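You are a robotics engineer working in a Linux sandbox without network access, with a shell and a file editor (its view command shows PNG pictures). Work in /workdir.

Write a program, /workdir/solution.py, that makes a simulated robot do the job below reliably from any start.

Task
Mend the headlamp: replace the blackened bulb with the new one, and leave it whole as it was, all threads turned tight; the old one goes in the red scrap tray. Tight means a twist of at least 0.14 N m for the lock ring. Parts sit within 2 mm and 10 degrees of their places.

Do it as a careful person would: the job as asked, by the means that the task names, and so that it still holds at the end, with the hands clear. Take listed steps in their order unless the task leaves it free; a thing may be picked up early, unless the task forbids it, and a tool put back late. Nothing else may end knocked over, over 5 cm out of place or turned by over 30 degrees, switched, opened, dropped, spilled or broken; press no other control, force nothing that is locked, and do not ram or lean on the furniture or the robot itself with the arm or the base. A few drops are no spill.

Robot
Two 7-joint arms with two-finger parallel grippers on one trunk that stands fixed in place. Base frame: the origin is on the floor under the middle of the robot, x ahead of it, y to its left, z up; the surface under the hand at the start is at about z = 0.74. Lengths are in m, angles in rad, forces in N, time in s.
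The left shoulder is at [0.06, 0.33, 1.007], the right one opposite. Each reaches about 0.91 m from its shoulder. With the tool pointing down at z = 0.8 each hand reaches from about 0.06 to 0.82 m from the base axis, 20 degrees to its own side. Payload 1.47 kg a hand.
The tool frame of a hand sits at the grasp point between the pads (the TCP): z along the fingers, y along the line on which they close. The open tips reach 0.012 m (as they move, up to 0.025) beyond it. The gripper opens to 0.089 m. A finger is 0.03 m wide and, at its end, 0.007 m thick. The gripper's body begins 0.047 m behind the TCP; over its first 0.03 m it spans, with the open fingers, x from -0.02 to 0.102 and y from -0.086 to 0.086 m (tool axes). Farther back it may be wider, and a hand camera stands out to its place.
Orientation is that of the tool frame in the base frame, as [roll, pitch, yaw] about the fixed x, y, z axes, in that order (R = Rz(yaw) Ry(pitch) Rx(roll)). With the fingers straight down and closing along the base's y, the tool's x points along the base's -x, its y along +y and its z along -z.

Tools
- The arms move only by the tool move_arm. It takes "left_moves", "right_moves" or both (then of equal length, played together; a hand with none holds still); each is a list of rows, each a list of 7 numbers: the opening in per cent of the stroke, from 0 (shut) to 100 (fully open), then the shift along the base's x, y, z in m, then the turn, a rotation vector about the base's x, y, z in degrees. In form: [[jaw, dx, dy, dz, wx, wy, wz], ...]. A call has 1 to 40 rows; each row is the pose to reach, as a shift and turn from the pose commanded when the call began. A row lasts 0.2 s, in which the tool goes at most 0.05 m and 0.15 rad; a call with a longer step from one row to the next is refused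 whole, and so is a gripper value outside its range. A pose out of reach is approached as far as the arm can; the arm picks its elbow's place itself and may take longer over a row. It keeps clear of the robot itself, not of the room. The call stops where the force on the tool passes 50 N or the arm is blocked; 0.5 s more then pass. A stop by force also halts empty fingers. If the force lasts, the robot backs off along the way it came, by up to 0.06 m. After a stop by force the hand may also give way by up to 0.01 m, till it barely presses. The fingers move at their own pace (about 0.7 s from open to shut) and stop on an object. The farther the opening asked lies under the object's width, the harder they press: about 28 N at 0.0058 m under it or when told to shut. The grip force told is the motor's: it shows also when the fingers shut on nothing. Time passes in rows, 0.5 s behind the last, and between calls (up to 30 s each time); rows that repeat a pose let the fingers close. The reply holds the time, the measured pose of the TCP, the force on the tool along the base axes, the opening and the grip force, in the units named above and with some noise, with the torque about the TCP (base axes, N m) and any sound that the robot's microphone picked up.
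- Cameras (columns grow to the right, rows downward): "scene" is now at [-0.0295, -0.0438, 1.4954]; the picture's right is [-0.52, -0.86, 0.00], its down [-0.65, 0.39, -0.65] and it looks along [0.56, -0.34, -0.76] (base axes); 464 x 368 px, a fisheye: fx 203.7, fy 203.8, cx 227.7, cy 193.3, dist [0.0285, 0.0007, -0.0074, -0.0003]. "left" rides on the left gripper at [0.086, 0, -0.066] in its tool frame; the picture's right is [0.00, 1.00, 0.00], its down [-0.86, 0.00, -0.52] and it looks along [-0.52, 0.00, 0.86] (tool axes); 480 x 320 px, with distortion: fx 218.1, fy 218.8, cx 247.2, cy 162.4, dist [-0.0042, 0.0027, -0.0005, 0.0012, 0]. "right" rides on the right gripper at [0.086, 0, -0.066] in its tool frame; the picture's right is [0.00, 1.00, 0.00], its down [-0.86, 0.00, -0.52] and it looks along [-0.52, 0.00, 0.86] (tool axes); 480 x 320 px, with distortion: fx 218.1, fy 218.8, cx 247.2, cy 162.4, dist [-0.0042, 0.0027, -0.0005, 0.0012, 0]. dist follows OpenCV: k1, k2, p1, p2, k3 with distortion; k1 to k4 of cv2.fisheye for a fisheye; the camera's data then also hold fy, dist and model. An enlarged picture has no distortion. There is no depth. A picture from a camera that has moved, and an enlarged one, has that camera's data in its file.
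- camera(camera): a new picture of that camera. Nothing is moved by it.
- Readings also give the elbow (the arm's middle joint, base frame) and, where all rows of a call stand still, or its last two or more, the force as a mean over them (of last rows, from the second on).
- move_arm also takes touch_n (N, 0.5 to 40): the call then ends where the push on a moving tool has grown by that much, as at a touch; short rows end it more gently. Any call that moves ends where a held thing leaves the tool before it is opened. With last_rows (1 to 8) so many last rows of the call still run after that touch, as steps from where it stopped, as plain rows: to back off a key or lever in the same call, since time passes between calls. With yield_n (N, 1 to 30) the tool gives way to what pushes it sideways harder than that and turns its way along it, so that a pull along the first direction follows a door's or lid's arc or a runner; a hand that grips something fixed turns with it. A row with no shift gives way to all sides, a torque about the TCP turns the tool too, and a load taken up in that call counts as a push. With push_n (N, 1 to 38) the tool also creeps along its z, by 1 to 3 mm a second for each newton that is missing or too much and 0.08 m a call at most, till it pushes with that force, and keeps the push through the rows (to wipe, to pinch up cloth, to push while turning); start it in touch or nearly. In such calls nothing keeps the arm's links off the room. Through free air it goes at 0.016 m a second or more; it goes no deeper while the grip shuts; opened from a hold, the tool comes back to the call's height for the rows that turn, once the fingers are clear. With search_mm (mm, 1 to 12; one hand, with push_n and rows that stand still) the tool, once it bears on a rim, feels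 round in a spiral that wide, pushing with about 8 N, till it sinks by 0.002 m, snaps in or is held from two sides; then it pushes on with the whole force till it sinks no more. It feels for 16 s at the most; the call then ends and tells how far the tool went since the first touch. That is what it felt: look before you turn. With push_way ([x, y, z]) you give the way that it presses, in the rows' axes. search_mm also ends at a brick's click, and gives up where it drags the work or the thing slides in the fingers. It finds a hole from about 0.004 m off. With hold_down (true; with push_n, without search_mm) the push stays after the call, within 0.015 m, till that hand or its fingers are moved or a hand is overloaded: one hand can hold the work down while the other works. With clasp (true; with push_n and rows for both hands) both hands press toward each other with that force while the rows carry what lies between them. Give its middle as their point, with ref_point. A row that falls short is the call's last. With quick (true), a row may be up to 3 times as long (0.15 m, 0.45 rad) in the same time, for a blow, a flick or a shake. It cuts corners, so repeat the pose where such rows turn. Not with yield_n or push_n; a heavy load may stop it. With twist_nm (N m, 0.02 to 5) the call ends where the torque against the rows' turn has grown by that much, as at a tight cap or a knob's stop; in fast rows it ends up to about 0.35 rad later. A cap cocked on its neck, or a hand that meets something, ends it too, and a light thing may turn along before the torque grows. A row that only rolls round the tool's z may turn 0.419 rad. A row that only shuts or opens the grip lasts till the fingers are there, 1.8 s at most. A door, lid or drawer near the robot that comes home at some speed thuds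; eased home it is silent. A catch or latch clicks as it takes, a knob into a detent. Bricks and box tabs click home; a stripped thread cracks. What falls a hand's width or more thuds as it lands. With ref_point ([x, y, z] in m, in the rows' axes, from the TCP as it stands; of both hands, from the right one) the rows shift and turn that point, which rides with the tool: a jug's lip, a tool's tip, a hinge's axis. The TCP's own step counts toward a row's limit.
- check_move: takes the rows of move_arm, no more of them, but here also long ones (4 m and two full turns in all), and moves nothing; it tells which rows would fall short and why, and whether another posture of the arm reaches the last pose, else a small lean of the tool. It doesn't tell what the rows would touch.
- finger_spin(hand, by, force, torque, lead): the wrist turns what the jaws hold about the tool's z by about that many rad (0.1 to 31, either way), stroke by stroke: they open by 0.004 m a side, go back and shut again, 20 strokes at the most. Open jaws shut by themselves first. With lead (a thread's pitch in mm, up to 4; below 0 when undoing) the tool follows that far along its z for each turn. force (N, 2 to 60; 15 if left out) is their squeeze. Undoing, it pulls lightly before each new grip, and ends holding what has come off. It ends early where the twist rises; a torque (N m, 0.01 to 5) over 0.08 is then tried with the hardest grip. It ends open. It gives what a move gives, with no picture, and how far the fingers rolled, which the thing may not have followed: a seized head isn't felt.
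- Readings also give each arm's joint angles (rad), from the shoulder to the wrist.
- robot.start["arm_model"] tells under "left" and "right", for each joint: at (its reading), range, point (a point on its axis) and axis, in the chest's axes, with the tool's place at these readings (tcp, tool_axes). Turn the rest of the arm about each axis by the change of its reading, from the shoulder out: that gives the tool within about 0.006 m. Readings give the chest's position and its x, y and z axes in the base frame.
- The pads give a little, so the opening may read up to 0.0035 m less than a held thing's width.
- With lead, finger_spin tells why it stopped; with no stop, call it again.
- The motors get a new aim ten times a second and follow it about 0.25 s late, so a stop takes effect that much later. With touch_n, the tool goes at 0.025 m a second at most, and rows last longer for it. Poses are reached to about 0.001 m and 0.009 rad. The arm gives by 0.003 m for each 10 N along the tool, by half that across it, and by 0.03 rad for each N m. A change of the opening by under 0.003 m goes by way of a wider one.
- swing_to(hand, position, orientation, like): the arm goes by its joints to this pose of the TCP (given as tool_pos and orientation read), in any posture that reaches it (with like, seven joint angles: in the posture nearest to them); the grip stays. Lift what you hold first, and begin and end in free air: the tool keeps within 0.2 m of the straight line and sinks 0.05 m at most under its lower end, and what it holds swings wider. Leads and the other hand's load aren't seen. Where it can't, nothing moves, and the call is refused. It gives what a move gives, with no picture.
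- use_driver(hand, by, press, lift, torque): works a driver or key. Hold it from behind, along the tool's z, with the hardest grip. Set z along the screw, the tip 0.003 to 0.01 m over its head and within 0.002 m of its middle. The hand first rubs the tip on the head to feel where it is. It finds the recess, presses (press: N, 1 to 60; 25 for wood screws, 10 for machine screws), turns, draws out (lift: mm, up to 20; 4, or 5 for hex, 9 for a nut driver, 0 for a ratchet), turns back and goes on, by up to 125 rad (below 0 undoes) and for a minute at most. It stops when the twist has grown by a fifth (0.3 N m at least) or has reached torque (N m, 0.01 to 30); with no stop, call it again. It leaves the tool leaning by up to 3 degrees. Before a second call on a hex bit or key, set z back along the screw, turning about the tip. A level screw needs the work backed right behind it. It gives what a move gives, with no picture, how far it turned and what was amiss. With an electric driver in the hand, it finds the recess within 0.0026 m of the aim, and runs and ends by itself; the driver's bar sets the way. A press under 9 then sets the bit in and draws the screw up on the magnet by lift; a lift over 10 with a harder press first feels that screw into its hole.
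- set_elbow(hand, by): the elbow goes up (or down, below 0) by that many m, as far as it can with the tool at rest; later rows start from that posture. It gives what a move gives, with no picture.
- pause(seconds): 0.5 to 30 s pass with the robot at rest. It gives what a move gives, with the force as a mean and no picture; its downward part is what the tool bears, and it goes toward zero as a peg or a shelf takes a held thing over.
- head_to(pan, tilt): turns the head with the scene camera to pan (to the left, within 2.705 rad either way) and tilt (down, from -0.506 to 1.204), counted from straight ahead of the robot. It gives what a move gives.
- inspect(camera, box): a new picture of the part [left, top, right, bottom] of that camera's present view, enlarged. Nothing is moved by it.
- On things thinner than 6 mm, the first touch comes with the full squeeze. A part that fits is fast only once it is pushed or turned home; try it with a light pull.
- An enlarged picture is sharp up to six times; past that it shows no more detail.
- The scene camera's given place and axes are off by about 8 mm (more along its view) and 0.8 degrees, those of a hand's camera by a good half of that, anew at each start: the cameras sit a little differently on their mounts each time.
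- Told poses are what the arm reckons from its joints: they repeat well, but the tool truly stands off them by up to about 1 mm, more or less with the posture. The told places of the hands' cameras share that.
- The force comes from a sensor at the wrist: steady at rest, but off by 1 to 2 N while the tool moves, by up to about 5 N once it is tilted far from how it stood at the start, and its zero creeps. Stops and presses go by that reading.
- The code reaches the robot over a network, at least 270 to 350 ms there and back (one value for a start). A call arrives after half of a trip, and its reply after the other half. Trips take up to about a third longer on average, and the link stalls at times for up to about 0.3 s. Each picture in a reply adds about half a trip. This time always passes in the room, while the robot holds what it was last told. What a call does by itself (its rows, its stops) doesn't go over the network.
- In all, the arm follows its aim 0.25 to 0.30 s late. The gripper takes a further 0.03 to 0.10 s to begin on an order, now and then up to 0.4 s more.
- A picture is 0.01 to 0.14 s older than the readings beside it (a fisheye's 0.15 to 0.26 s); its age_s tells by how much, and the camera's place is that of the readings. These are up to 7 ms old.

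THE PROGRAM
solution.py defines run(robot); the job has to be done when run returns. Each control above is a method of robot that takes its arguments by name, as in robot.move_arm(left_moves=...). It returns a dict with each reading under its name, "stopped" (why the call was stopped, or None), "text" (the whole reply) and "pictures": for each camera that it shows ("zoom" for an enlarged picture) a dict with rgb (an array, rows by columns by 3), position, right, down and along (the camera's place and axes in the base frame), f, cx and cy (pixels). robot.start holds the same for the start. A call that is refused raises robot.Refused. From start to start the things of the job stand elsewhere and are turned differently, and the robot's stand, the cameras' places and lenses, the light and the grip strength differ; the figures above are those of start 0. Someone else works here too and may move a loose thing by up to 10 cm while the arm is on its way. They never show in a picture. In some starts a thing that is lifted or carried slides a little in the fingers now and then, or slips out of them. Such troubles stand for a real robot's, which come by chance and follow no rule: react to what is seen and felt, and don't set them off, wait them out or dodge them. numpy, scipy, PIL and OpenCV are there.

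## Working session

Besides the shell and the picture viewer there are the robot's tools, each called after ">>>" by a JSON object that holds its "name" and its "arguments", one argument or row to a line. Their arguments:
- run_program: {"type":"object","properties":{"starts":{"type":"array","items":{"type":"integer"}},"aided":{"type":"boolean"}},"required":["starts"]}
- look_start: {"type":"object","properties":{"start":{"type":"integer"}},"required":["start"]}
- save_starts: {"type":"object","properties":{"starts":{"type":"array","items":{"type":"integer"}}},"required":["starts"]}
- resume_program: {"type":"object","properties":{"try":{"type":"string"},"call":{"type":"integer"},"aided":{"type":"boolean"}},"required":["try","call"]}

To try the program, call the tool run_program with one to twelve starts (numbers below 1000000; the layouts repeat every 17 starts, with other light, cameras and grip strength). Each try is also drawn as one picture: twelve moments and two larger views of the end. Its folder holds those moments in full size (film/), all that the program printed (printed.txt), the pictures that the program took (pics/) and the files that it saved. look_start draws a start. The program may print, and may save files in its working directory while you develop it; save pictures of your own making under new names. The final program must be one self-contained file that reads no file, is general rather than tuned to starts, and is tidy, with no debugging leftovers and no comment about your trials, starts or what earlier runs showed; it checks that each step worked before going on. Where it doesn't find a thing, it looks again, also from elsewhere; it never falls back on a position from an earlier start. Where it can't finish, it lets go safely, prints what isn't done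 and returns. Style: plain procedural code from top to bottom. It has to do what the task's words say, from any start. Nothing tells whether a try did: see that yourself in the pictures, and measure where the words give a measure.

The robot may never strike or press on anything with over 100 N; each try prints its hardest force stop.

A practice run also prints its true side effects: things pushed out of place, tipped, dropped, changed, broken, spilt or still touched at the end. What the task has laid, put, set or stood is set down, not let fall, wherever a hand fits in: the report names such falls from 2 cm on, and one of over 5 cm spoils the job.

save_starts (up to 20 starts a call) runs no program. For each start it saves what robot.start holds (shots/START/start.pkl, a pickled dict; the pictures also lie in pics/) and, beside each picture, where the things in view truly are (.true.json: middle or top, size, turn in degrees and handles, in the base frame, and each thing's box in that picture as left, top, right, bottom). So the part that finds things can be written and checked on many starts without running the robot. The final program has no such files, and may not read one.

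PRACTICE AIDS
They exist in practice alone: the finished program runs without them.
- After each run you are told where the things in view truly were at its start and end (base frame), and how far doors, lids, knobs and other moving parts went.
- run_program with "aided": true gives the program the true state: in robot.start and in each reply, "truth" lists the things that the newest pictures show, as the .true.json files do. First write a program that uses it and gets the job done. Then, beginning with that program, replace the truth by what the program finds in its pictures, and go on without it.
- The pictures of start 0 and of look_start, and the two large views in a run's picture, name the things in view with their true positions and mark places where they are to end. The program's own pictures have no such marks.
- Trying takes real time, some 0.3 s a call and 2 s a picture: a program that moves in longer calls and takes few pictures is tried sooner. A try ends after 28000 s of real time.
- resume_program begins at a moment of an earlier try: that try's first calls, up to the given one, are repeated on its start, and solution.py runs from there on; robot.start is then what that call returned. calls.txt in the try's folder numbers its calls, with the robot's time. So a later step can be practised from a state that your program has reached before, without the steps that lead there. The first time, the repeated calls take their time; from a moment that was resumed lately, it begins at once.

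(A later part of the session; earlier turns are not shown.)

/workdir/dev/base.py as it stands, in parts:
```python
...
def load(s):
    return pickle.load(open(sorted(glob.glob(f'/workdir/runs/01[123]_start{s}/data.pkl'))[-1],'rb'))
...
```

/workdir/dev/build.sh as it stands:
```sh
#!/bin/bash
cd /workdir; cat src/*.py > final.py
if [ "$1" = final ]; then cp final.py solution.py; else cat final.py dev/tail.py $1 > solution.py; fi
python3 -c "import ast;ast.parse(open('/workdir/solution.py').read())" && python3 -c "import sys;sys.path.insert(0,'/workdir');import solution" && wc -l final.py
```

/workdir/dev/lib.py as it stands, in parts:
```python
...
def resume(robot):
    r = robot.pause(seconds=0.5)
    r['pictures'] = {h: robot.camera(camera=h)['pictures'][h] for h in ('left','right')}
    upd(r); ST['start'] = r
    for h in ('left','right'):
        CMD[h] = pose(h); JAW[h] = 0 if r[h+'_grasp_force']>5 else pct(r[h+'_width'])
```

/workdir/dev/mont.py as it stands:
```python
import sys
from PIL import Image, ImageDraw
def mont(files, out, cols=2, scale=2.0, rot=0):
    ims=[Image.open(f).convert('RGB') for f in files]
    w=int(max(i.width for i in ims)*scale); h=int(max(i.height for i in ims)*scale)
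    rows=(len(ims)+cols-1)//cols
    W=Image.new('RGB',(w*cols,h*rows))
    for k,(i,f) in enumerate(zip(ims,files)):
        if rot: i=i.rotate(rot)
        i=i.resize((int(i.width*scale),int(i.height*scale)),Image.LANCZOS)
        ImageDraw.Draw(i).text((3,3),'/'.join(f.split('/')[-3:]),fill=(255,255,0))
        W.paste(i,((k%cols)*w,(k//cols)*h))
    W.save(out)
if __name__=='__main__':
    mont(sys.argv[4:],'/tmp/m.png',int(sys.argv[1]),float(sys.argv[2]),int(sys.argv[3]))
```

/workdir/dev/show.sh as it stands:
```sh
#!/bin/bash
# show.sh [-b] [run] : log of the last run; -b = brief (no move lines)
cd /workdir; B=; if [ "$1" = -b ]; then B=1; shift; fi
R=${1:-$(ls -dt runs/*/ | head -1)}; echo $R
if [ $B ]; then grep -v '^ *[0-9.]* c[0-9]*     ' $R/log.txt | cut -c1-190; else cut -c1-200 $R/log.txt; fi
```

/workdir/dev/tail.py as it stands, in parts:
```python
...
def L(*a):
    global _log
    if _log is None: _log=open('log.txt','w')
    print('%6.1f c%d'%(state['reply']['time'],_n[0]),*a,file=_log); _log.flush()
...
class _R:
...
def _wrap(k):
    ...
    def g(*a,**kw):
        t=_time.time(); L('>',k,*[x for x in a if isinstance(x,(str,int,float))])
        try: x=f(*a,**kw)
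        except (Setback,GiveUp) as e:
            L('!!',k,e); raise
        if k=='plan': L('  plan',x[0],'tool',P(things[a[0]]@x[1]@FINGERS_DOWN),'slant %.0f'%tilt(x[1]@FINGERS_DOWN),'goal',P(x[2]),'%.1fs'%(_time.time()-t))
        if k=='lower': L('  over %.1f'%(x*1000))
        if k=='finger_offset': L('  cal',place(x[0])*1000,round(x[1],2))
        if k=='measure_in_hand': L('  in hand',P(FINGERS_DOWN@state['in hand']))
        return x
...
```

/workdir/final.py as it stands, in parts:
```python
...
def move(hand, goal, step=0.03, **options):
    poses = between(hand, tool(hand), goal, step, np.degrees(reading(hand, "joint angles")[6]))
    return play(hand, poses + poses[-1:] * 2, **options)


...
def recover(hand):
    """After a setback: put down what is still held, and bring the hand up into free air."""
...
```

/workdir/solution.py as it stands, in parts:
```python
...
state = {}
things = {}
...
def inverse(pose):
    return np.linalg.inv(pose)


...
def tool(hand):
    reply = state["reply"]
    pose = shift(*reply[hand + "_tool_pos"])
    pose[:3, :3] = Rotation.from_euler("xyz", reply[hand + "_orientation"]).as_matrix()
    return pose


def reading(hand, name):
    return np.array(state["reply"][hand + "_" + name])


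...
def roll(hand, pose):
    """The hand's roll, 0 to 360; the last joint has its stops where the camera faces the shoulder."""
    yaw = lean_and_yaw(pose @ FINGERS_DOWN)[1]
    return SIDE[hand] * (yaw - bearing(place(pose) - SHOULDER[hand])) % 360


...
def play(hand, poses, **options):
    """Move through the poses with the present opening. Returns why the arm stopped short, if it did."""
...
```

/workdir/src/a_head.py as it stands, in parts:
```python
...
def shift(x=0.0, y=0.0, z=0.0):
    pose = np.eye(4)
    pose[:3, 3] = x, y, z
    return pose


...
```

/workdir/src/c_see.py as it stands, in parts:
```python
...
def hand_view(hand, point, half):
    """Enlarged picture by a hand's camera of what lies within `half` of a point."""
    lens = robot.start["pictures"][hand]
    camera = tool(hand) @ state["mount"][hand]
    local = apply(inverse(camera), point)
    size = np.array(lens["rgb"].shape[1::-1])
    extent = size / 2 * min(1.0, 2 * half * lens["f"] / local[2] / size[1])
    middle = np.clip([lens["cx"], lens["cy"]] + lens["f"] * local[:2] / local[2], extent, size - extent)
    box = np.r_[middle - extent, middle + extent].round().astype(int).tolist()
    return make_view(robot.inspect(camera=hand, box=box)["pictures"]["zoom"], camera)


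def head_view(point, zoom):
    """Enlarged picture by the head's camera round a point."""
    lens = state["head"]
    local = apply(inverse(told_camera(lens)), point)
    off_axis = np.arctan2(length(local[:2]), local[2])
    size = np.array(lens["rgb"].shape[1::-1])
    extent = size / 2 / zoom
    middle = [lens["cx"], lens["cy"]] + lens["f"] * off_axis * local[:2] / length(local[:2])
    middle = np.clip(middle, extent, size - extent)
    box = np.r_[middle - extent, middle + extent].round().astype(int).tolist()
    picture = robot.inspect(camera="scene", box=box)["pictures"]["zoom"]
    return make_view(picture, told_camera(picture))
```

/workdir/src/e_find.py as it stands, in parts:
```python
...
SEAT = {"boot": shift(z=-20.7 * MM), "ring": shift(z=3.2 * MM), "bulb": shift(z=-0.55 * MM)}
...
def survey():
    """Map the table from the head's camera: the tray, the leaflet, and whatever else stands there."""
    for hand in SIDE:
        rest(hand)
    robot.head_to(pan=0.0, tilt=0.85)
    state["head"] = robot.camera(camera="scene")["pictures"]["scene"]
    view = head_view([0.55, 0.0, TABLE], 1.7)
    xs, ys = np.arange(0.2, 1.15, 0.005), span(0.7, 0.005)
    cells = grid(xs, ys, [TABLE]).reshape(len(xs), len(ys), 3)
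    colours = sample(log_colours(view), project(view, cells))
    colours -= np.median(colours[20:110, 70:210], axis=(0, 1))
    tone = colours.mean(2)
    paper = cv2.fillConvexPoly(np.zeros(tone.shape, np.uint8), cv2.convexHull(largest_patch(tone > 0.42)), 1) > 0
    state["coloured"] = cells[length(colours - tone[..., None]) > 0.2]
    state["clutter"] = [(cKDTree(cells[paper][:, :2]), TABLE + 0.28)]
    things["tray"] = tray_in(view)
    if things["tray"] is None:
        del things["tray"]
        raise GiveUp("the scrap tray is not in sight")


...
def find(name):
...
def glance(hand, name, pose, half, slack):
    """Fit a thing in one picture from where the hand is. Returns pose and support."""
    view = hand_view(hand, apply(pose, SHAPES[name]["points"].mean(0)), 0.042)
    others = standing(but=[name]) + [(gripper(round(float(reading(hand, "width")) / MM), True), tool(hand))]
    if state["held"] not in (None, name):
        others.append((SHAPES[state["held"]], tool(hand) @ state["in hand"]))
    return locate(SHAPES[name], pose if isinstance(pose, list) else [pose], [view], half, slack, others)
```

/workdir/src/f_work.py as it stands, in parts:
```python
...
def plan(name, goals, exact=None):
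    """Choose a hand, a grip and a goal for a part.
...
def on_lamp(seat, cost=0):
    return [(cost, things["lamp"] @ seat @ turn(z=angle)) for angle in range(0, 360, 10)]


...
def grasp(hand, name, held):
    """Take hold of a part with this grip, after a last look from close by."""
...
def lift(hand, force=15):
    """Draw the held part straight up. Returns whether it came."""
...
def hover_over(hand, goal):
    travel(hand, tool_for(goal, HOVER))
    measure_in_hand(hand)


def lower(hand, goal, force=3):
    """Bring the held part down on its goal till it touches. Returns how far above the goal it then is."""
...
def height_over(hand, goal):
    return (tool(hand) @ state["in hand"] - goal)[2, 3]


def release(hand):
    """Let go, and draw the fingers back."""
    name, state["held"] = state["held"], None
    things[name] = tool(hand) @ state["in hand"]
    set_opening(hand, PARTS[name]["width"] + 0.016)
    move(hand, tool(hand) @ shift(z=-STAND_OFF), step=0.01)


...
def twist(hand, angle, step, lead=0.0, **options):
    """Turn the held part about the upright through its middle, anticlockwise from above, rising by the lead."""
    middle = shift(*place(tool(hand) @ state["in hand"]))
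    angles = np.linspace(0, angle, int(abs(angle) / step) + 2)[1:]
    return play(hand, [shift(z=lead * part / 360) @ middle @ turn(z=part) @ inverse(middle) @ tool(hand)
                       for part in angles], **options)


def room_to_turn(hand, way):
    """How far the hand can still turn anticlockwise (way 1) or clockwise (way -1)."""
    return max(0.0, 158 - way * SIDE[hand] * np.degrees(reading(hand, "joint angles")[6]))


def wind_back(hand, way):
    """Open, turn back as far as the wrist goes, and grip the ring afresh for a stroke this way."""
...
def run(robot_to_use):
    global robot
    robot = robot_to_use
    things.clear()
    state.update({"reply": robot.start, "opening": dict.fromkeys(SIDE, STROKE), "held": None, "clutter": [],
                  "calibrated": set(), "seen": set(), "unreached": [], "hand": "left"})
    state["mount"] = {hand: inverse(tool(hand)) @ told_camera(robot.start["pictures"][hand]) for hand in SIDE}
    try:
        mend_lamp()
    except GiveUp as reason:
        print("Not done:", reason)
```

```bash
cd /workdir && dev/show.sh -b
```

```text
runs/018_start14/
  14.6 c10 > find boot
  14.6 c16 > examine boot True
  23.2 c19 > finger_offset
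  23.2 c19   cal [-1.  -0.2  0. ] 0.48
  38.7 c28 LOCATE boot 1 3 [659.9 -50.  832.4] tilt 0.2@42 yaw 0.0 sup 0.68  0.1s
  38.7 c28 > find new bulb
  48.3 c37 > examine new bulb True
  54.6 c40 > finger_offset
  54.6 c40   cal [-2.2  3.5  9.7] 0.45
  69.1 c49 LOCATE body 1 3 [506.8 166.6 786.3] tilt 0.4@-140 yaw -0.0 sup 0.50  0.2s
  69.1 c49 LOCATE bulb 60 3 [506.8 166.8 785.8] tilt 0.1@-73 yaw 34.8 sup 0.61  4.8s
  69.1 c49 > work_on boot
  69.1 c49 > plan boot
  69.1 c49   plan right tool [659.9 -50.  893.1] tilt 0.0@60 yaw -120.0 slant 0 goal [460. -40. 740.] tilt 0.0@0 yaw -0.0 0.8s
  69.1 c49 > grasp right boot
  91.1 c55 LOCATE boot 1 1 [659.9 -50.2 832.4] tilt 0.3@65 yaw -0.0 sup 0.69 moved [ 0.  -0.2 -0. ] [-0.3  0.1 -0. ] 0.1s
  99.0 c59 > lift right 30
 109.7 c64 > measure_in_hand right
 109.7 c65 LOCATE boot 1 1 [460.4 -40.1 797.7] tilt 0.2@-118 yaw -0.0 sup 0.74 moved [-0.1 -0.1 -0.2] [ 0.  0. -0.] 0.1s
 109.7 c65   in hand [  0.3   0.1 -60.8] tilt 0.1@-130 yaw 119.9
 109.7 c65 > lower right
 120.2 c69   over -0.9
 120.2 c69 > release right
 123.8 c71 > find boot
 123.8 c71 > examine boot False
 139.4 c79 LOCATE boot 1 3 [459.8 -39.5 739.3] tilt 0.1@53 yaw 0.0 sup 0.68  0.2s
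 139.4 c79 > work_on ring
 139.4 c79 > plan ring
 139.4 c79   plan right tool [659.9 -50.  864.9] tilt 0.0@60 yaw -120.0 slant 0 goal [ 510.  -190.   755.2] tilt 0.0@0 yaw -20.0 0.3s
 139.4 c79 > grasp right ring
 150.6 c85 LOCATE ring 1 1 [659.8 -49.9 856.3] tilt 0.1@-114 yaw -0.0 sup 0.60 moved [-0.1  0.1  0. ] [ 0.1 -0.  -0. ] 0.1s
 159.2 c89 > wind_back right 1
 176.9 c93 > lift right 5
 179.9 c95 > wind_back right 1
 199.9 c99 > lift right 5
 211.4 c103 > measure_in_hand right
 211.4 c104 LOCATE ring 1 1 [ 510.5 -190.4  813.7] tilt 0.3@108 yaw -19.5 sup 0.66 moved [ 0.5 -0.1  0.3] [-0.3 -0.1 -0. ] 0.1s
 211.4 c104   in hand [-0.5 -0.  -8.9] tilt 0.2@-17 yaw 120.0
 211.4 c104 > lower right
 221.7 c108   over -0.2
 221.7 c108 > release right
 225.3 c110 > find ring
 225.3 c110 > examine ring False
 238.4 c116 LOCATE ring 1 3 [ 510.3 -190.2  754.9] tilt 0.1@-84 yaw 0.0 sup 0.82  0.2s
 238.4 c116 > find old bulb
 238.4 c116 > examine old bulb False
 251.5 c122 LOCATE body 1 3 [660.1 -50.  854. ] tilt 0.5@-9 yaw 0.0 sup 0.58  0.2s
 251.5 c122 LOCATE bulb 60 3 [659.8 -50.  852.8] tilt 0.2@30 yaw -179.7 sup 0.63  6.1s
 251.5 c122 > work_on old bulb
 251.5 c122 > plan old bulb
 251.5 c122   plan right tool [655.3 -42.1 879.5] tilt 45.0@120 yaw -59.6 slant 45 goal [ 673.2 -306.   764.7] tilt 78.0@-100 yaw 140.0 5.7s
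 251.5 c122 > grasp right old bulb
 273.1 c125 LOCATE bulb 1 1 [660.1 -50.9 852.8] tilt 0.1@46 yaw -179.8 sup 0.58 moved [ 0.3 -0.9  0. ] [ 0.  -0.1 -0.1] 0.2s
 281.2 c129 > lift right
 295.3 c134 > measure_in_hand right
 295.3 c135 LOCATE bulb 1 1 [ 673.2 -306.5  823.3] tilt 78.2@-101 yaw 138.5 sup 0.68 moved [ 0.3 -0.2  0.6] [ 0.1  1.1 -0.6] 0.2s
 295.3 c135   in hand [-14.8  -0.1 -26.2] tilt 44.8@-0 yaw -121.3
 295.3 c135 > lower right
 305.8 c139   over -0.2
 305.8 c139 > release right
 309.5 c141 > find old bulb
 309.5 c141 > examine old bulb False
 325.4 c149 LOCATE body 1 3 [ 674.2 -323.5  735.3] tilt 2.9@84 yaw 0.0 sup 0.01  0.2s
 325.4 c149 LOCATE bulb 60 3 [ 674.8 -322.8  731.4] tilt 2.0@77 yaw 91.7 sup 0.04  6.6s
 325.4 c149 LOCATE body 255 3 [ 671.2 -302.1  764.5] tilt 70.8@-102 yaw -2.1 sup 0.55  12.2s
 325.4 c149 LOCATE bulb 60 3 [ 671.2 -302.1  764.5] tilt 70.8@-102 yaw 145.7 sup 0.63  7.5s
 325.4 c149 > work_on new bulb
 325.4 c149 > plan new bulb
 325.4 c149   plan right tool [506.8 166.8 812.8] tilt 0.1@-73 yaw -155.2 slant 0 goal [659.8 -50.  852.8] tilt 0.0@0 yaw -179.7 8.6s
 325.4 c149 > grasp right new bulb
 362.2 c152 LOCATE bulb 1 1 [506.8 166.6 785.8] tilt 0.1@27 yaw 34.8 sup 0.69 moved [-0.  -0.2 -0. ] [-0.1  0.1 -0. ] 0.2s
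 370.6 c156 > lift right
 384.9 c161 > measure_in_hand right
 384.9 c162 LOCATE bulb 1 1 [659.4 -50.5 910.8] tilt 0.9@-129 yaw -179.3 sup 0.63 moved [-0.  -0.7  0.2] [ 0.8 -0.5  0.2] 0.2s
 384.9 c162   in hand [  0.3   0.1 -27.1] tilt 0.8@-126 yaw -169.9
 384.9 c163 LOCATE socket 1 1 [660.8 -50.2 853.2] tilt 0.0@167 yaw -179.9 sup 0.60 moved [ 0.9 -0.2 -0.1] [-0.  -0.  -0.2] 0.1s
 384.9 c163 > lower right 5
 395.4 c167   over 4.2
 395.4 c167 > release right
 399.2 c169 > find new bulb
 399.2 c169 > examine new bulb False
 410.7 c175 LOCATE body 1 3 [661.5 -49.5 857.8] tilt 0.4@-33 yaw 0.0 sup 0.55  0.2s
 410.7 c175 LOCATE bulb 60 3 [661.3 -49.5 857.1] tilt 0.1@18 yaw 179.6 sup 0.57  6.1s
 410.7 c175 > plan new bulb
 410.7 c175   plan right tool [661.4 -49.5 884.1] tilt 0.1@18 yaw -120.4 slant 0 goal [659.8 -50.  852.8] tilt 0.0@0 yaw -179.7 7.1s
 410.7 c175 > grasp right new bulb
 430.1 c178 LOCATE bulb 1 1 [661.2 -49.5 857.1] tilt 0.2@57 yaw 179.7 sup 0.67 moved [-0.1  0.  -0. ] [-0.1  0.   0.1] 0.2s
 438.3 c182 > lift right
 444.7 c185 > measure_in_hand right
 444.7 c186 LOCATE bulb 1 1 [659.8 -50.9 910.2] tilt 0.4@122 yaw -179.5 sup 0.61 moved [-0.1 -0.5 -0.7] [-0.1 -0.3  0.2] 0.2s
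 444.7 c186   in hand [  0.3   0.1 -28.2] tilt 0.4@-97 yaw -59.8
 444.7 c187 LOCATE socket 1 1 [659.8 -50.5 853.2] tilt 0.0@-164 yaw -179.7 sup 0.71 moved [-0.  -0.6 -0.1] [ 0.  -0.  -0.1] 0.1s
 444.7 c187 > lower right 5
 455.5 c191   over 3.5
 455.5 c191 > release right
 459.1 c193 > find new bulb
 459.1 c193 > examine new bulb False
 472.7 c199 LOCATE body 1 3 [660.2 -49.8 856.1] tilt 7.1@-180 yaw -0.0 sup 0.61  0.2s
 472.7 c199 LOCATE bulb 60 3 [660.2 -49.8 856. ] tilt 7.1@180 yaw -180.0 sup 0.62  6.3s
 472.7 c199 LOCATE body 293 3 [660.3 -49.8 856.1] tilt 7.2@180 yaw 0.3 sup 0.62  15.9s
 472.7 c199 LOCATE bulb 60 3 [660.2 -49.8 856. ] tilt 7.1@179 yaw -179.9 sup 0.62  6.4s
 472.7 c199 > plan new bulb
 472.7 c199   plan right tool [656.9 -49.8 882.8] tilt 7.1@179 yaw -179.9 slant 0 goal [659.8 -50.  852.8] tilt 0.0@0 yaw -179.7 7.6s
 472.7 c199 > grasp right new bulb
 510.5 c202 LOCATE bulb 1 1 [660.4 -49.9 855.9] tilt 7.0@180 yaw 179.8 sup 0.75 moved [ 0.1 -0.1 -0. ] [ 0.1  0.1 -0.3] 0.2s
 518.8 c206 > lift right
 525.2 c209 > measure_in_hand right
 525.2 c210 LOCATE bulb 1 1 [658.7 -50.5 910. ] tilt 0.6@6 yaw -179.0 sup 0.62 moved [-0.7 -0.5 -1. ] [-0.2  0.6  0.7] 0.2s
 525.2 c210   in hand [  0.8   0.  -28.5] tilt 0.8@-160 yaw 0.5
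 525.2 c211 LOCATE socket 1 1 [659.5 -50.1 853.1] tilt 0.0@47 yaw -179.9 sup 0.77 moved [-0.3 -0.1 -0.2] [-0.   0.  -0.3] 0.1s
 525.2 c211 > lower right 5
 536.8 c215   over -0.3
 536.8 c215 > release right
 540.4 c217 > find new bulb
 540.4 c217 > examine new bulb False
 552.5 c223 LOCATE body 1 3 [660.4 -50.2 854.3] tilt 0.3@-32 yaw 0.0 sup 0.55  0.3s
 552.5 c223 LOCATE bulb 60 3 [660.  -50.1 853.1] tilt 0.1@57 yaw 180.0 sup 0.59  6.9s
 552.5 c223 END tray [ 673.7 -296.6  744. ] tilt 0.0@0 yaw 90.0
 552.5 c223 END boot [459.8 -39.5 739.3] tilt 0.1@53 yaw 0.0
 552.5 c223 END lamp [659.8 -50.  853.3] tilt 0.0@0 yaw -179.7
 552.5 c223 END socket [659.8 -50.  853.3] tilt 0.0@0 yaw -179.7
 552.5 c223 END new bulb [660.  -50.1 853.1] tilt 0.1@57 yaw 180.0
 552.5 c223 END ring [ 510.3 -190.2  754.9] tilt 0.1@-84 yaw 0.0
 552.5 c223 END old bulb [ 671.2 -302.1  764.5] tilt 70.8@-102 yaw 145.7
```

```bash
cd /workdir && dev/show.sh | grep -E ' c(5[5-9]|6[0-9]|8[6-9]|9[0-9]|10[0-2]|15[3-9]|16[0-9]|18[7-9]|19[0-2]|21[1-6]) ' | grep -v '>' | cut -c8-190
```

```text
c55 LOCATE boot 1 1 [659.9 -50.2 832.4] tilt 0.3@65 yaw -0.0 sup 0.69 moved [ 0.  -0.2 -0. ] [-0.3  0.1 -0. ] 0.1s
c56     r 3  [659.8 -49.6 933.4] tilt 0.4@6 yaw -119.9 q3 16 q7 -30 roll 145 st 613 w 45.9 F [-0.1  0.1  0.2] Mz -0.010   
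c57     r 8 {'touch_n': 8} [660.9 -50.7 892.9] tilt 0.6@92 yaw -119.9 q3 15 q7 -29 roll 145 st 603 w 45.9 F [ 0.3 -0.1  0.2] Mz -0.010   
c58     r 3  [659.9 -49.7 892.9] tilt 0.1@150 yaw -119.9 q3 16 q7 -30 roll 145 st 601 w 45.9 F [-0.1 -0.1  0.2] Mz 0.000   
c59     r 2  [660.1 -49.8 893. ] tilt 0.2@38 yaw -119.9 q3 16 q7 -30 roll 145 st 602 w 29.5 F [0.1 0.  0.1] Mz -0.010   
c60     r 9 {'touch_n': 30} [659.8 -49.5 904.8] tilt 0.1@22 yaw -119.9 q3 16 q7 -30 roll 145 st 604 w 29.5 F [ 0.1  0.2 -0.1] Mz -0.010  heard: pop 
c61     r 6  [659.3 -49.9 951.6] tilt 0.1@22 yaw -119.9 q3 16 q7 -30 roll 145 st 617 w 29.5 F [ 0.   0.  -0.1] Mz 0.000   
c62     r 3  [656.4 -51.9 951.4] tilt 0.1@22 yaw -119.9 q3 16 q7 -30 roll 145 st 613 w 29.5 F [ 0.  -0.1 -0.2] Mz -0.010   
c63     r 10  [447.1 -49.  878.3] tilt 0.1@22 yaw -119.9 q3 21 q7 -21 roll 156 st 420 w 29.5 F [ 0.1 -0.2  0.1] Mz 0.000   
c64     r 3  [460.4 -40.1 858.5] tilt 0.2@-98 yaw -119.9 q3 21 q7 -20 roll 156 st 429 w 29.5 F [ 0.1 -0.2  0.1] Mz -0.010   
c65 LOCATE boot 1 1 [460.4 -40.1 797.7] tilt 0.2@-118 yaw -0.0 sup 0.74 moved [-0.1 -0.1 -0.2] [ 0.  0. -0.] 0.1s
c65   in hand [  0.3   0.1 -60.8] tilt 0.1@-130 yaw 119.9
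c66     r 3  [459.4 -39.7 855.4] tilt 0.2@-98 yaw -119.9 q3 21 q7 -20 roll 156 st 428 w 29.5 F [ 0.2 -0.3 -0.1] Mz 0.000   
c67     r 10 {'touch_n': 5} [460.3 -39.8 812.7] tilt 0.2@-98 yaw -119.9 q3 20 q7 -18 roll 156 st 421 w 29.5 F [-0.2  0.   0.3] Mz -0.010   
c68     r 3  [460.4 -39.6 812.7] tilt 0.5@30 yaw -119.9 q3 20 q7 -18 roll 156 st 424 w 29.5 F [-0.1 -0.2 -0.1] Mz 0.000   
c69     r 18 {'touch_n': 3} [459.7 -39.4 799.9] tilt 0.2@-59 yaw -119.9 q3 19 q7 -17 roll 156 st 420 w 29.5 F [0.  0.1 0.7] Mz -0.010 stopped in row 16 (right hand): the force on the 
c69   over -0.9
c86     r 3  [660.3 -50.3 904.4] tilt 0.1@-82 yaw -120.1 q3 12 q7 -31 roll 145 st 604 w 71.3 F [ 0.  -0.1  0.2] Mz 0.000   
c87     r 7 {'touch_n': 8} [659.2 -49.1 865.2] tilt 0.1@-82 yaw -120.1 q3 11 q7 -30 roll 145 st 595 w 71.6 F [ 0.   0.  -0.1] Mz -0.010   
c88     r 3  [660.3 -50.6 865.1] tilt 0.1@-82 yaw -120.1 q3 11 q7 -31 roll 145 st 595 w 71.3 F [-0.3 -0.2  0.1] Mz -0.010   
c89     r 2  [660.1 -50.1 865.5] tilt 0.3@102 yaw -120.0 q3 11 q7 -30 roll 145 st 596 w 54.9 F [-0.3  0.   0.1] Mz -0.010   
c90     r 2  [660.1 -50.1 865.4] tilt 0.3@102 yaw -119.9 q3 11 q7 -30 roll 145 st 596 w 66.7 F [ 0.1 -0.3 -0.1] Mz -0.010   
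c91     r 24  [659.  -49.5 864.3] tilt 0.4@-93 yaw 51.5 q3 -22 q7 145 roll 334 st 594 w 66.7 F [-0.4 -0.2  0.3] Mz -0.010   
c92     r 2  [660.  -50.2 864.9] tilt 0.1@-140 yaw 51.5 q3 -22 q7 145 roll 333 st 595 w 54.2 F [ 2.9 -0.9  0.3] Mz 0.010   
c93     r 38  [659.7 -49.9 866.7] tilt 0.3@-76 yaw -5.5 q3 32 q7 -137 roll 31 st 595 w 54.2 F [-0.7  0.8  0.5] Mz 0.020   
c94     r 9 {'touch_n': 5} [659.7 -49.9 866.7] tilt 0.3@-76 yaw -5.6 q3 32 q7 -137 roll 31 st 595 w 54.2 F [-0.5 -0.1  0.3] Mz -0.020 stopped in row 3 (right hand): the force on the t
c95     r 3  [659.7 -49.9 866.7] tilt 0.3@-76 yaw -5.6 q3 32 q7 -137 roll 31 st 595 w 54.2 F [0.6 0.1 0.2] Mz -0.010   
c96     r 2  [659.7 -49.9 866.7] tilt 0.3@-76 yaw -5.6 q3 32 q7 -137 roll 31 st 595 w 67.6 F [ 0.  -0.4  0.3] Mz -0.010   
c97     r 37  [659.2 -49.1 866.7] tilt 0.2@-60 yaw 59.4 q3 -20 q7 138 roll 326 st 596 w 67.6 F [-0.3 -0.3  0.1] Mz -0.010   
c98     r 2  [660.3 -49.8 867.4] tilt 0.1@-137 yaw 59.4 q3 -20 q7 138 roll 326 st 596 w 54.9 F [ 2.5 -0.5  1.6] Mz -0.020   
c99     r 37  [659.8 -49.7 868.8] tilt 0.2@-110 yaw -4.8 q3 32 q7 -138 roll 30 st 595 w 54.9 F [-0.1 -0.3 -0.1] Mz 0.000   
c100     r 9 {'touch_n': 5} [660.  -49.7 880.8] tilt 0.2@-124 yaw -4.9 q3 32 q7 -138 roll 30 st 598 w 54.9 F [ 0.  -0.2  0.1] Mz -0.010   
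c101     r 6  [659.2 -49.6 926.3] tilt 0.2@-124 yaw -4.9 q3 33 q7 -139 roll 30 st 608 w 54.9 F [ 0.1 -0.1  0. ] Mz -0.010   
c102     r 0 {'hand': 'right', 'by': 0.2} [659.3 -49.4 926.5] tilt 0.2@-124 yaw -4.9 q3 23 q7 -142 roll 30 st 608 w 54.9 F [ 0.1 -0.2  0.3] Mz 0.000   
c153     r 3  [507.4 166.1 852.9] tilt 0.4@28 yaw -155.2 q3 7 q7 26 roll 203 st 601 w 33.5 F [-0.3 -0.3  0.4] Mz 0.000   
c154     r 8 {'touch_n': 8} [507.  166.3 813. ] tilt 0.5@-28 yaw -155.2 q3 7 q7 26 roll 203 st 595 w 33.5 F [ 0.  -0.6  0.4] Mz 0.000   
c155     r 3  [506.7 167.4 813.2] tilt 0.2@115 yaw -155.2 q3 6 q7 26 roll 203 st 595 w 33.5 F [ 0.2 -0.5  0.2] Mz 0.000   
c156     r 2  [506.6 167.5 813.1] tilt 0.2@115 yaw -155.2 q3 6 q7 26 roll 203 st 595 w 17.7 F [ 0.  -0.1  0.4] Mz 0.000   
c157     r 9 {'touch_n': 15} [506.5 167.1 824.7] tilt 0.2@115 yaw -155.2 q3 7 q7 26 roll 203 st 596 w 17.7 F [ 0.  -0.4  0.1] Mz 0.000   
c158     r 6  [506.6 167.  871.1] tilt 0.2@115 yaw -155.2 q3 7 q7 26 roll 203 st 603 w 17.7 F [-0.1 -0.7  0.2] Mz 0.000   
c159     r 6  [463.9 120.  950.8] tilt 0.2@115 yaw -155.2 q3 8 q7 26 roll 203 st 562 w 17.7 F [ 0.  -0.6 -0.1] Mz 0.010   
c160     r 23  [638.1 -61.4 951.5] tilt 0.3@-5 yaw -9.8 q3 26 q7 -137 roll 35 st 594 w 17.7 F [-0.2 -0.3  0.1] Mz 0.000   
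c161     r 3  [659.1 -50.6 937.9] tilt 0.1@-67 yaw -9.4 q3 25 q7 -138 roll 34 st 611 w 17.7 F [-0.3 -0.8  0.3] Mz 0.010   
c162 LOCATE bulb 1 1 [659.4 -50.5 910.8] tilt 0.9@-129 yaw -179.3 sup 0.63 moved [-0.  -0.7  0.2] [ 0.8 -0.5  0.2] 0.2s
c162   in hand [  0.3   0.1 -27.1] tilt 0.8@-126 yaw -169.9
c163 LOCATE socket 1 1 [660.8 -50.2 853.2] tilt 0.0@167 yaw -179.9 sup 0.60 moved [ 0.9 -0.2 -0.1] [-0.  -0.  -0.2] 0.1s
c164     r 3  [661.2 -49.9 933.5] tilt 0.7@37 yaw -10.4 q3 24 q7 -137 roll 35 st 615 w 17.7 F [ 0.  -0.8  0.2] Mz 0.010   
c165     r 9 {'touch_n': 7} [660.7 -50.  892.6] tilt 0.8@28 yaw -9.8 q3 24 q7 -136 roll 35 st 605 w 17.7 F [-0.2 -0.4  0. ] Mz 0.000   
c166     r 3  [660.6 -49.9 891.8] tilt 0.8@28 yaw -9.8 q3 24 q7 -136 roll 35 st 605 w 17.7 F [ 0.  -0.4  0.1] Mz 0.010   
c167     r 19 {'touch_n': 5} [661.3 -49.1 884. ] tilt 1.0@56 yaw -10.3 q3 24 q7 -136 roll 35 st 604 w 17.7 F [-0.2 -0.7  0.9] Mz 0.010 stopped in row 13 (right hand): the force on the
c167   over 4.2
c168     r 2  [661.3 -50.1 883.6] tilt 1.0@56 yaw -10.3 q3 24 q7 -136 roll 35 st 604 w 33.5 F [-0.2 -0.6  0.3] Mz 0.010   
c169     r 7  [661.  -49.2 923.9] tilt 1.0@56 yaw -10.3 q3 24 q7 -136 roll 35 st 614 w 33.5 F [-0.1 -0.6  0.3] Mz 0.000   
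c187 LOCATE socket 1 1 [659.8 -50.5 853.2] tilt 0.0@-164 yaw -179.7 sup 0.71 moved [-0.  -0.6 -0.1] [ 0.  -0.  -0.1] 0.1s
c188     r 3  [659.9 -50.5 934.9] tilt 0.5@-67 yaw -119.7 q3 9 q7 -33 roll 145 st 611 w 18.0 F [-0.3 -0.6  0.3] Mz 0.000   
c189     r 10 {'touch_n': 7} [659.8 -50.  893.2] tilt 0.5@-49 yaw -120.2 q3 9 q7 -32 roll 145 st 602 w 18.0 F [ 0.  -0.7  0.5] Mz 0.000   
c190     r 3  [659.8 -49.9 893.2] tilt 0.3@10 yaw -119.7 q3 9 q7 -32 roll 145 st 602 w 18.0 F [-0.3 -0.6  0.1] Mz 0.010   
c191     r 19 {'touch_n': 5} [660.5 -50.  884.4] tilt 0.5@-55 yaw -120.2 q3 9 q7 -32 roll 145 st 600 w 18.0 F [-0.3 -0.5  1.1] Mz 0.010 stopped in row 14 (right hand): the force on th
c191   over 3.5
c192     r 2  [660.5 -50.  884.4] tilt 0.5@-55 yaw -120.2 q3 9 q7 -32 roll 145 st 600 w 33.5 F [-0.2 -0.5  0.7] Mz 0.000   
c211 LOCATE socket 1 1 [659.5 -50.1 853.1] tilt 0.0@47 yaw -179.9 sup 0.77 moved [-0.3 -0.1 -0.2] [-0.   0.  -0.3] 0.1s
c212     r 3  [660.3 -50.3 934.9] tilt 0.7@-162 yaw 179.5 q3 -0 q7 25 roll 205 st 609 w 18.0 F [-0.2 -0.6  0.4] Mz 0.010   
c213     r 9 {'touch_n': 7} [659.8 -49.5 892.8] tilt 0.7@-162 yaw 179.5 q3 -0 q7 25 roll 206 st 598 w 18.0 F [-0.2 -0.4  0.3] Mz 0.010   
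c214     r 3  [659.7 -50.6 892.8] tilt 0.7@-162 yaw 179.5 q3 -0 q7 25 roll 205 st 598 w 18.0 F [-0.2 -0.8  0.1] Mz 0.010   
c215     r 18 {'touch_n': 5} [659.9 -50.1 880.8] tilt 0.7@-162 yaw 179.5 q3 -0 q7 25 roll 205 st 595 w 18.0 F [-0.2 -0.5  0.9] Mz 0.010 stopped in row 17 (right hand): the force on th
c215   over -0.3
c216     r 2  [659.9 -50.1 880.8] tilt 0.7@-162 yaw 179.5 q3 -0 q7 25 roll 205 st 595 w 33.5 F [-0.2 -0.6  0.5] Mz 0.010   
```

```bash
cd /workdir/runs/018_start14 && python3 ../../dev/mont.py 3 1 0 fit_162_bulb.jpg fit_163_socket.jpg fit_187_socket.jpg fit_211_socket.jpg fit_085_ring.jpg fit_104_ring.jpg
```

```text
(no output)
```

```bash
cd /workdir && python3 - <<'EOF'
s=open('src/c_see.py').read()
s=s.replace('lens = robot.start["pictures"][hand]','lens = state["lens"][hand]').replace('lens = state["head"]','lens = state["lens"]["scene"]')
open('src/c_see.py','w').write(s)
s=open('src/e_find.py').read()
s=s.replace('state["head"] = robot','state["lens"]["scene"] = robot')
open('src/e_find.py','w').write(s)
s=open('src/f_work.py').read()
s=s.replace('''"hand": "left"})''','''"hand": "left", "lens": dict(robot.start["pictures"])})''')
open('src/f_work.py','w').write(s)
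s=open('dev/tail.py').read()
s=s.replace("        try: x=f(*a,**kw)\n","        if k in('plan','lower','find','work_on'): _pickle.dump(dict(things=things,state={q:v for q,v in state.items() if q not in('reply','lens')}),open('snap_%03d.pkl'%_n[0],'wb'))\n        try: x=f(*a,**kw)\n")
open('dev/tail.py','w').write(s)
EOF
cat > dev/resume.py <<'EOF'
# usage: resume.py RUN SNAP BODYFILE -> builds solution.py that restores the snapshot and runs body()
import sys,pickle,base64,zlib,json,subprocess,numpy as np
run,snap,body=sys.argv[1:4]
S=pickle.load(open(f'/workdir/{run}/{snap}.pkl','rb')); S['state'].pop('head',None)
import glob
lens={}
from PIL import Image
for h in ('left','right','scene'):
    f=sorted(glob.glob(f'/workdir/{run}/pics/*_{h}.json'))[-1 if h=='scene' else 0]
    p=json.load(open(f)); p={k:np.array(v) if isinstance(v,list) else v for k,v in p.items()}; p['rgb']=np.zeros_like(np.array(Image.open(f[:-5]+'.png').convert('RGB'))); lens[h]=p
S['state']['lens']=lens
txt=f'''
import base64,zlib
def _run(r):
    global robot
    robot=r; S=_pickle.loads(zlib.decompress(base64.b64decode({base64.b64encode(zlib.compress(pickle.dumps(S)))!r})))
    things.update(S['things']); state.update(S['state']); r.r.camera(camera='left'); state['reply']=r.r.pause(seconds=0.5)
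    body()
'''+open(body).read()
open('/tmp/res.py','w').write(txt); subprocess.run(['/workdir/dev/build.sh','/tmp/res.py'])
EOF
cat > /tmp/body.py <<'EOF'
def body():
    hand,held,goal=plan("ring",on_lamp(SEAT["ring"])); 
    goal=min((g for _,g in on_lamp(SEAT["ring"])),key=lambda g:abs(roll(hand,g@inverse(things["ring"])@things["ring"]@held)-(35 if hand=='right' else 325)))
    grasp(hand,"ring",held); lift(hand); hover_over(hand,goal)
    lower(hand,goal,4)
    for k in range(3):
        while room_to_turn(hand,-1)>20:
            s=twist(hand,-min(60,room_to_turn(hand,-1)),6,0,push_n=4,twist_nm=0.08); L('over',round(height_over(hand,goal)*1000,1),state['reply']['text'].split('\n')[-1][-150:])
            if s: break
        if s: break
        wind_back(hand,-1)
    for k in range(12):
        twist(hand,-4,1); robot.pause(seconds=0.5)
        if abs(reading(hand,'wrist_torque')[2])>0.24: break
    release(hand)
    pose,sup=glance(hand,'ring',things['ring'],0.004,[3,3,3,1,1,1])
    hand,held,goal=plan("boot",on_lamp(SEAT["boot"]))
    grasp(hand,"boot",held); lift(hand); hover_over(hand,goal)
    lower(hand,goal,4)
    for f in (8,12,16,20):
        play(hand,[tool(hand)]*5,push_n=f); L('over',round(height_over(hand,goal)*1000,1))
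    release(hand); find('boot')
EOF
python3 dev/resume.py runs/018_start14 end /tmp/body.py
```

```text
1105 final.py
```

>>> {"name": "resume_program", "arguments": {
  "try": "runs/018_start14",
  "call": 223
}}

```text
start 14: the program crashed; ended at 659 s after 44 calls; force stops 0; side effects: none; picture: runs/019_start14/film.png
truly, at the start (base frame, m): new bulb middle [0.509, 0.168, 0.775], turned 125.0 degrees; rubber boot middle [0.66, -0.05, 0.859], turned -90.0 degrees; scrap top [0.66, -0.32, 0.744], turned -90.0 degrees; yellow marked input gear middle [0.34, 0.09, 0.748], turned -102.0 degrees; red scrap tray middle [0.66, -0.32, 0.755], turned -90.0 degrees
truly, at the end (base frame, m): rubber boot middle [0.517, -0.051, 0.766], turned -91.0 degrees; blackened bulb middle [0.671, -0.291, 0.762], turned -153.0 degrees; scrap top [0.66, -0.32, 0.744], turned -90.0 degrees; yellow marked input gear middle [0.34, 0.09, 0.748], turned -102.0 degrees; bulb block middle [0.7, 0.2, 0.765], turned -90.0 degrees; red scrap tray middle [0.66, -0.32, 0.755], turned -90.0 degrees; leaflet middle [0.871, -0.14, 0.873], turned -93.0 degrees
Traceback (most recent call last):
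  File "solution.py", line 1162, in run
    try: _run(_R(r))
         ~~~~^^^^^^^
  File "solution.py", line 1174, in _run
    body()
    ~~~~^^
  File "solution.py", line 1192, in body
    grasp(hand,"boot",held); lift(hand); hover_over(hand,goal)
    ~~~~~^^^^^^^^^^^^^^^^^^
  File "solution.py", line 1149, in g
    try: x=f(*a,**kw)
           ~^^^^^^^^^
  File "solution.py", line 884, in grasp
    raise Setback(f"the {name} is no longer where it was")
<run_path>.Setback: the boot is no longer where it was
```

```bash
cd /workdir; dev/show.sh | cut -c8-250
```

```text
9_start14/
c0 > plan ring
c0   plan right tool [ 510.3 -190.2  763.5] tilt 0.1@-84 yaw -130.0 slant 0 goal [659.8 -50.  856.5] tilt 0.0@0 yaw 0.3 0.9s
c0 > grasp right ring
c1     r 18  [ 510.9 -190.6  803.3] tilt 0.2@-40 yaw -130.0 q3 9 q7 -30 roll 147 st 399 w 33.5 F [ 0.  -0.7  0.4] Mz 0.010   
c2     r 2  [ 510.9 -190.6  803.3] tilt 0.2@-40 yaw -130.0 q3 9 q7 -30 roll 147 st 399 w 70.7 F [ 0.  -1.   0.6] Mz 0.010   
c3 LOCATE ring 1 1 [ 510.1 -190.4  754.9] tilt 0.1@-68 yaw 0.0 sup 0.71 moved [-0.2 -0.2 -0. ] [-0.1  0.  -0. ] 0.2s
c4     r 3  [ 509.8 -190.3  803.2] tilt 0.2@-40 yaw -130.0 q3 9 q7 -30 roll 147 st 398 w 70.7 F [-0.3 -0.9  0.3] Mz 0.020   
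c5     r 7 {'touch_n': 8} [ 509.7 -190.4  763.6] tilt 0.2@-152 yaw -130.0 q3 8 q7 -29 roll 147 st 394 w 70.7 F [-0.2 -0.9  0.4] Mz 0.020   
c6     r 3  [ 510.8 -190.4  763.8] tilt 0.2@-152 yaw -130.0 q3 8 q7 -29 roll 147 st 395 w 70.7 F [-0.4 -0.7  0.6] Mz 0.010   
c7     r 2  [ 510.7 -190.4  763.7] tilt 0.2@-152 yaw -130.0 q3 8 q7 -29 roll 147 st 395 w 54.2 F [-0.4 -0.7  0.6] Mz 0.010   
c7 > lift right
c8     r 9 {'touch_n': 15} [ 510.6 -190.4  775.4] tilt 0.2@-152 yaw -130.0 q3 9 q7 -29 roll 147 st 395 w 54.2 F [ 0.1 -0.6  0.3] Mz 0.010   
c9     r 6  [ 510.8 -190.7  822.1] tilt 0.2@-40 yaw -130.0 q3 10 q7 -31 roll 147 st 401 w 54.2 F [ 0.  -0.8  0.2] Mz 0.010   
c10     r 6  [ 449.5 -209.8  901.6] tilt 0.2@-40 yaw -130.0 q3 10 q7 -34 roll 147 st 361 w 54.2 F [ 0.  -0.8  0.3] Mz 0.010   
c11     r 20  [644.9 -56.1 923.4] tilt 0.4@-46 yaw -9.8 q3 22 q7 -138 roll 35 st 593 w 54.2 F [-0.1 -1.   0.2] Mz 0.020   
c12     r 3  [659.4 -49.4 923.1] tilt 0.4@-46 yaw -9.8 q3 21 q7 -138 roll 35 st 609 w 54.2 F [ 0.1 -1.   0.2] Mz 0.010   
c12 > measure_in_hand right
c13 LOCATE ring 1 1 [658.7 -49.3 910.2] tilt 1.9@-7 yaw 120.2 sup 0.64 moved [-1.   0.6 -4.1] [0.2 1.8 0. ] 0.1s
c13   in hand [ -0.6  -0.1 -12.9] tilt 1.6@10 yaw 130.0
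c13 > lower right 4
c14     r 3  [660.2 -49.6 924.1] tilt 1.6@-171 yaw -9.3 q3 21 q7 -138 roll 34 st 602 w 54.2 F [-0.1 -0.9 -0.1] Mz 0.010   
c15     r 10 {'touch_n': 6} [660.  -49.9 881.8] tilt 1.6@171 yaw -9.8 q3 21 q7 -137 roll 35 st 593 w 54.2 F [-1.1 -0.6  3. ] Mz 0.020   
c16     r 3  [659.6 -50.1 880. ] tilt 1.7@-173 yaw -9.8 q3 21 q7 -137 roll 35 st 591 w 54.2 F [-2.7 -0.9 -0.5] Mz 0.020   
c17     r 17 {'touch_n': 4} [659.5 -49.8 877.9] tilt 1.7@-173 yaw -9.8 q3 21 q7 -137 roll 35 st 590 w 54.2 F [-2.9 -1.1  1.1] Mz 0.030 stopped in row 6 (right hand): the force on the tool chang
c17   over 8.5
c18     r 11 {'push_n': 4, 'twist_nm': 0.08} [659.7 -49.2 873.5] tilt 1.8@123 yaw -69.5 q3 10 q7 -80 roll 95 st 596 w 54.2 F [-4.8 -1.   4.1] Mz 0.040   
c18 over 4.1 head pan, tilt: [0.0, 0.848]
c19     r 11 {'push_n': 4, 'twist_nm': 0.08} [660.5 -49.4 873. ] tilt 1.6@62 yaw -129.7 q3 0 q7 -25 roll 155 st 604 w 54.2 F [-1.2  0.6  3.3] Mz 0.030   
c19 over 3.6 head pan, tilt: [0.0, 0.848]
c20     r 11 {'push_n': 4, 'twist_nm': 0.08} [661.  -50.2 872.8] tilt 1.7@-3 yaw 170.3 q3 -9 q7 31 roll 215 st 605 w 54.2 F [0.5 0.4 4.1] Mz 0.040   
c20 over 3.4 head pan, tilt: [0.0, 0.848]
c21     r 11 {'push_n': 4, 'twist_nm': 0.08} [660.5 -50.8 872.4] tilt 1.8@-61 yaw 110.2 q3 -19 q7 86 roll 275 st 597 w 54.2 F [-2.9 -1.8  4.6] Mz 0.040   
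c21 over 3.0 head pan, tilt: [0.0, 0.848]
c22     r 11 {'push_n': 4, 'twist_nm': 0.08} [659.5 -50.7 872.1] tilt 1.6@-123 yaw 50.2 q3 -29 q7 143 roll 335 st 590 w 54.2 F [-4.6 -2.2  3.4] Mz 0.030   
c22 over 2.7 head pan, tilt: [0.0, 0.848]
c22 > wind_back right -1
c23     r 2  [659.4 -50.7 872.1] tilt 1.6@-123 yaw 50.2 q3 -29 q7 143 roll 335 st 590 w 67.6 F [-0.5 -1.   0.6] Mz 0.010   
c24     r 38  [661.1 -50.7 870.9] tilt 2.0@-178 yaw -8.7 q3 26 q7 -136 roll 34 st 589 w 67.6 F [-0.3 -0.9  0.3] Mz 0.010   
c25     r 2  [661.  -50.4 871.3] tilt 2.0@-178 yaw -8.7 q3 25 q7 -136 roll 34 st 589 w 54.9 F [ 0.3 -0.6  0.4] Mz 0.020   
c26     r 11 {'push_n': 4, 'twist_nm': 0.08} [660.1 -51.3 871. ] tilt 2.2@121 yaw -68.7 q3 14 q7 -79 roll 94 st 595 w 54.9 F [-3.5 -4.   4. ] Mz 0.030   
c26 over 1.6 head pan, tilt: [0.0, 0.848]
c27     r 11 {'push_n': 4, 'twist_nm': 0.08} [659.1 -51.  870.6] tilt 2.1@65 yaw -128.8 q3 4 q7 -24 roll 154 st 602 w 54.9 F [-5.7 -3.7  4.7] Mz 0.040   
c27 over 1.2 head pan, tilt: [0.0, 0.848]
c28     r 11 {'push_n': 4, 'twist_nm': 0.08} [658.8 -49.6 870.4] tilt 2.1@5 yaw 171.2 q3 -5 q7 32 roll 214 st 604 w 54.9 F [-5.3 -2.2  2.8] Mz 0.040   
c28 over 1.0 head pan, tilt: [0.0, 0.848]
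c29     r 11 {'push_n': 4, 'twist_nm': 0.08} [659.8 -48.8 869.9] tilt 2.3@-56 yaw 111.2 q3 -15 q7 87 roll 274 st 598 w 54.9 F [-3.6 -0.8  3.6] Mz 0.040   
c29 over 0.5 head pan, tilt: [0.0, 0.848]
c30     r 11 {'push_n': 4, 'twist_nm': 0.08} [659.9 -48.7 869.9] tilt 2.0@-61 yaw 104.3 q3 -16 q7 93 roll 281 st 597 w 54.9 F [-1.3 -0.9  1.2] Mz -0.140 stopped in row 3 (right hand): the torqu
c30 over 0.5 stopped in row 3 (right hand): the torque grew by the amount asked; the commanded pose is now the measured one
c31     r 5  [659.9 -48.7 869.8] tilt 2.0@-64 yaw 101.0 q3 -17 q7 96 roll 284 st 597 w 54.9 F [ 0.1 -1.   0.5] Mz 0.210   
c32     r 0 {'seconds': 0.5} [659.9 -48.7 869.8] tilt 2.0@-64 yaw 101.0 q3 -17 q7 96 roll 284 st 597 w 54.9 F [ 0.  -1.   0.6] Mz 0.210   
c33     r 5  [660.  -48.7 869.8] tilt 2.0@-68 yaw 97.0 q3 -17 q7 100 roll 288 st 596 w 54.9 F [ 0.3 -0.7  0.3] Mz 0.250   
c34     r 0 {'seconds': 0.5} [660.  -48.7 869.8] tilt 2.0@-68 yaw 97.0 q3 -17 q7 100 roll 288 st 596 w 54.9 F [ 0.1 -0.9  0.5] Mz 0.250   
c34 > release right
c35     r 2  [660.  -48.8 869.8] tilt 2.0@-69 yaw 96.4 q3 -17 q7 101 roll 289 st 596 w 71.6 F [-0.2 -1.   0.2] Mz 0.010   
c36     r 6  [660.2 -50.3 909.4] tilt 2.0@-69 yaw 96.4 q3 -17 q7 101 roll 289 st 604 w 71.6 F [ 0.  -0.9  0.5] Mz 0.020   
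c37 LOCATE ring 1 1 [660.2 -50.9 857.3] tilt 0.9@92 yaw -133.0 sup 0.69 moved [ 0.2 -2.   0.4] [-1.2 -0.3  0. ] 0.1s
c37 > plan boot
c37   plan right tool [459.8 -39.4 799.9] tilt 0.1@53 yaw -110.0 slant 0 goal [659.8 -50.  832.6] tilt 0.0@0 yaw -19.7 2.0s
c37 > grasp right boot
c38     r 3  [640.4 -59.5 920. ] tilt 2.0@-69 yaw 96.5 q3 -18 q7 101 roll 288 st 586 w 71.6 F [-0.1 -0.8  0.2] Mz 0.010   
c39     r 25  [408.  -77.5 919.8] tilt 0.1@31 yaw -110.2 q3 1 q7 -34 roll 146 st 389 w 71.6 F [ 0.  -1.   0.4] Mz 0.010   
c40     r 6  [460.  -38.5 840.1] tilt 0.3@88 yaw -109.8 q3 1 q7 -34 roll 146 st 427 w 71.6 F [-0.3 -1.   0.3] Mz 0.010   
c41     r 2  [459.9 -38.6 840.2] tilt 0.3@88 yaw -109.8 q3 1 q7 -34 roll 146 st 427 w 45.6 F [-0.2 -0.9  0.2] Mz 0.010   
c42 LOCATE boot 1 1 [453.5 -39.  739.3] tilt 0.1@78 yaw 0.0 sup 0.09 moved [-6.2  0.5 -0. ] [-0.  -0.1  0. ] 0.1s
c42 !! grasp the boot is no longer where it was
c42 Traceback (most recent call last):
"solution.py", line 1162, in run
: _run(_R(r))
  ~~~~^^^^^^^
"solution.py", line 1174, in _run
y()
~^^
"solution.py", line 1192, in body
sp(hand,"boot",held); lift(hand); hover_over(hand,goal)
~~^^^^^^^^^^^^^^^^^^
"solution.py", line 1149, in g
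: x=f(*a,**kw)
    ~^^^^^^^^^
"solution.py", line 884, in grasp
se Setback(f"the {name} is no longer where it was")
th>.Setback: the boot is no longer where it was

c42 END tray [ 673.7 -296.6  744. ] tilt 0.0@0 yaw 90.0
c42 END boot [459.8 -39.5 739.3] tilt 0.1@53 yaw 0.0
c42 END lamp [659.8 -50.  853.3] tilt 0.0@0 yaw -179.7
c42 END socket [659.8 -50.  853.3] tilt 0.0@0 yaw -179.7
c42 END new bulb [660.  -50.1 853.1] tilt 0.1@57 yaw 180.0
c42 END ring [660.  -48.9 856.9] tilt 0.3@-46 yaw -133.0
c42 END old bulb [ 671.2 -302.1  764.5] tilt 70.8@-102 yaw 145.7
```

```bash
cd /workdir && cp runs/018_start14/pics/00[05]_{left,right,scene}.* runs/019_start14/pics/ 2>/dev/null; ls runs/018_start14/pics | grep -v zoom; cat > /tmp/body.py <<'EOF'
def body():
    recover('right'); find('boot')
    hand,held,goal=plan("boot",on_lamp(SEAT["boot"]))
    grasp(hand,"boot",held); lift(hand); hover_over(hand,goal)
    lower(hand,goal,4)
    for f in (6,10,14,18,24):
        play(hand,[tool(hand)]*5,push_n=f); L('over',round(height_over(hand,goal)*1000,1))
    L(move(hand,shift(z=0.005)@tool(hand),step=0.0005,touch_n=3))
    play(hand,[tool(hand)]*5,push_n=14)
    release(hand); find('boot')
EOF
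cp runs/018_start14/pics/*_scene.* runs/019_start14/pics/; python3 dev/resume.py runs/019_start14 end /tmp/body.py
```

```text
000_left.json
000_left.png
000_right.json
000_right.png
000_scene.json
000_scene.png
011_scene.json
011_scene.png
1105 final.py
```

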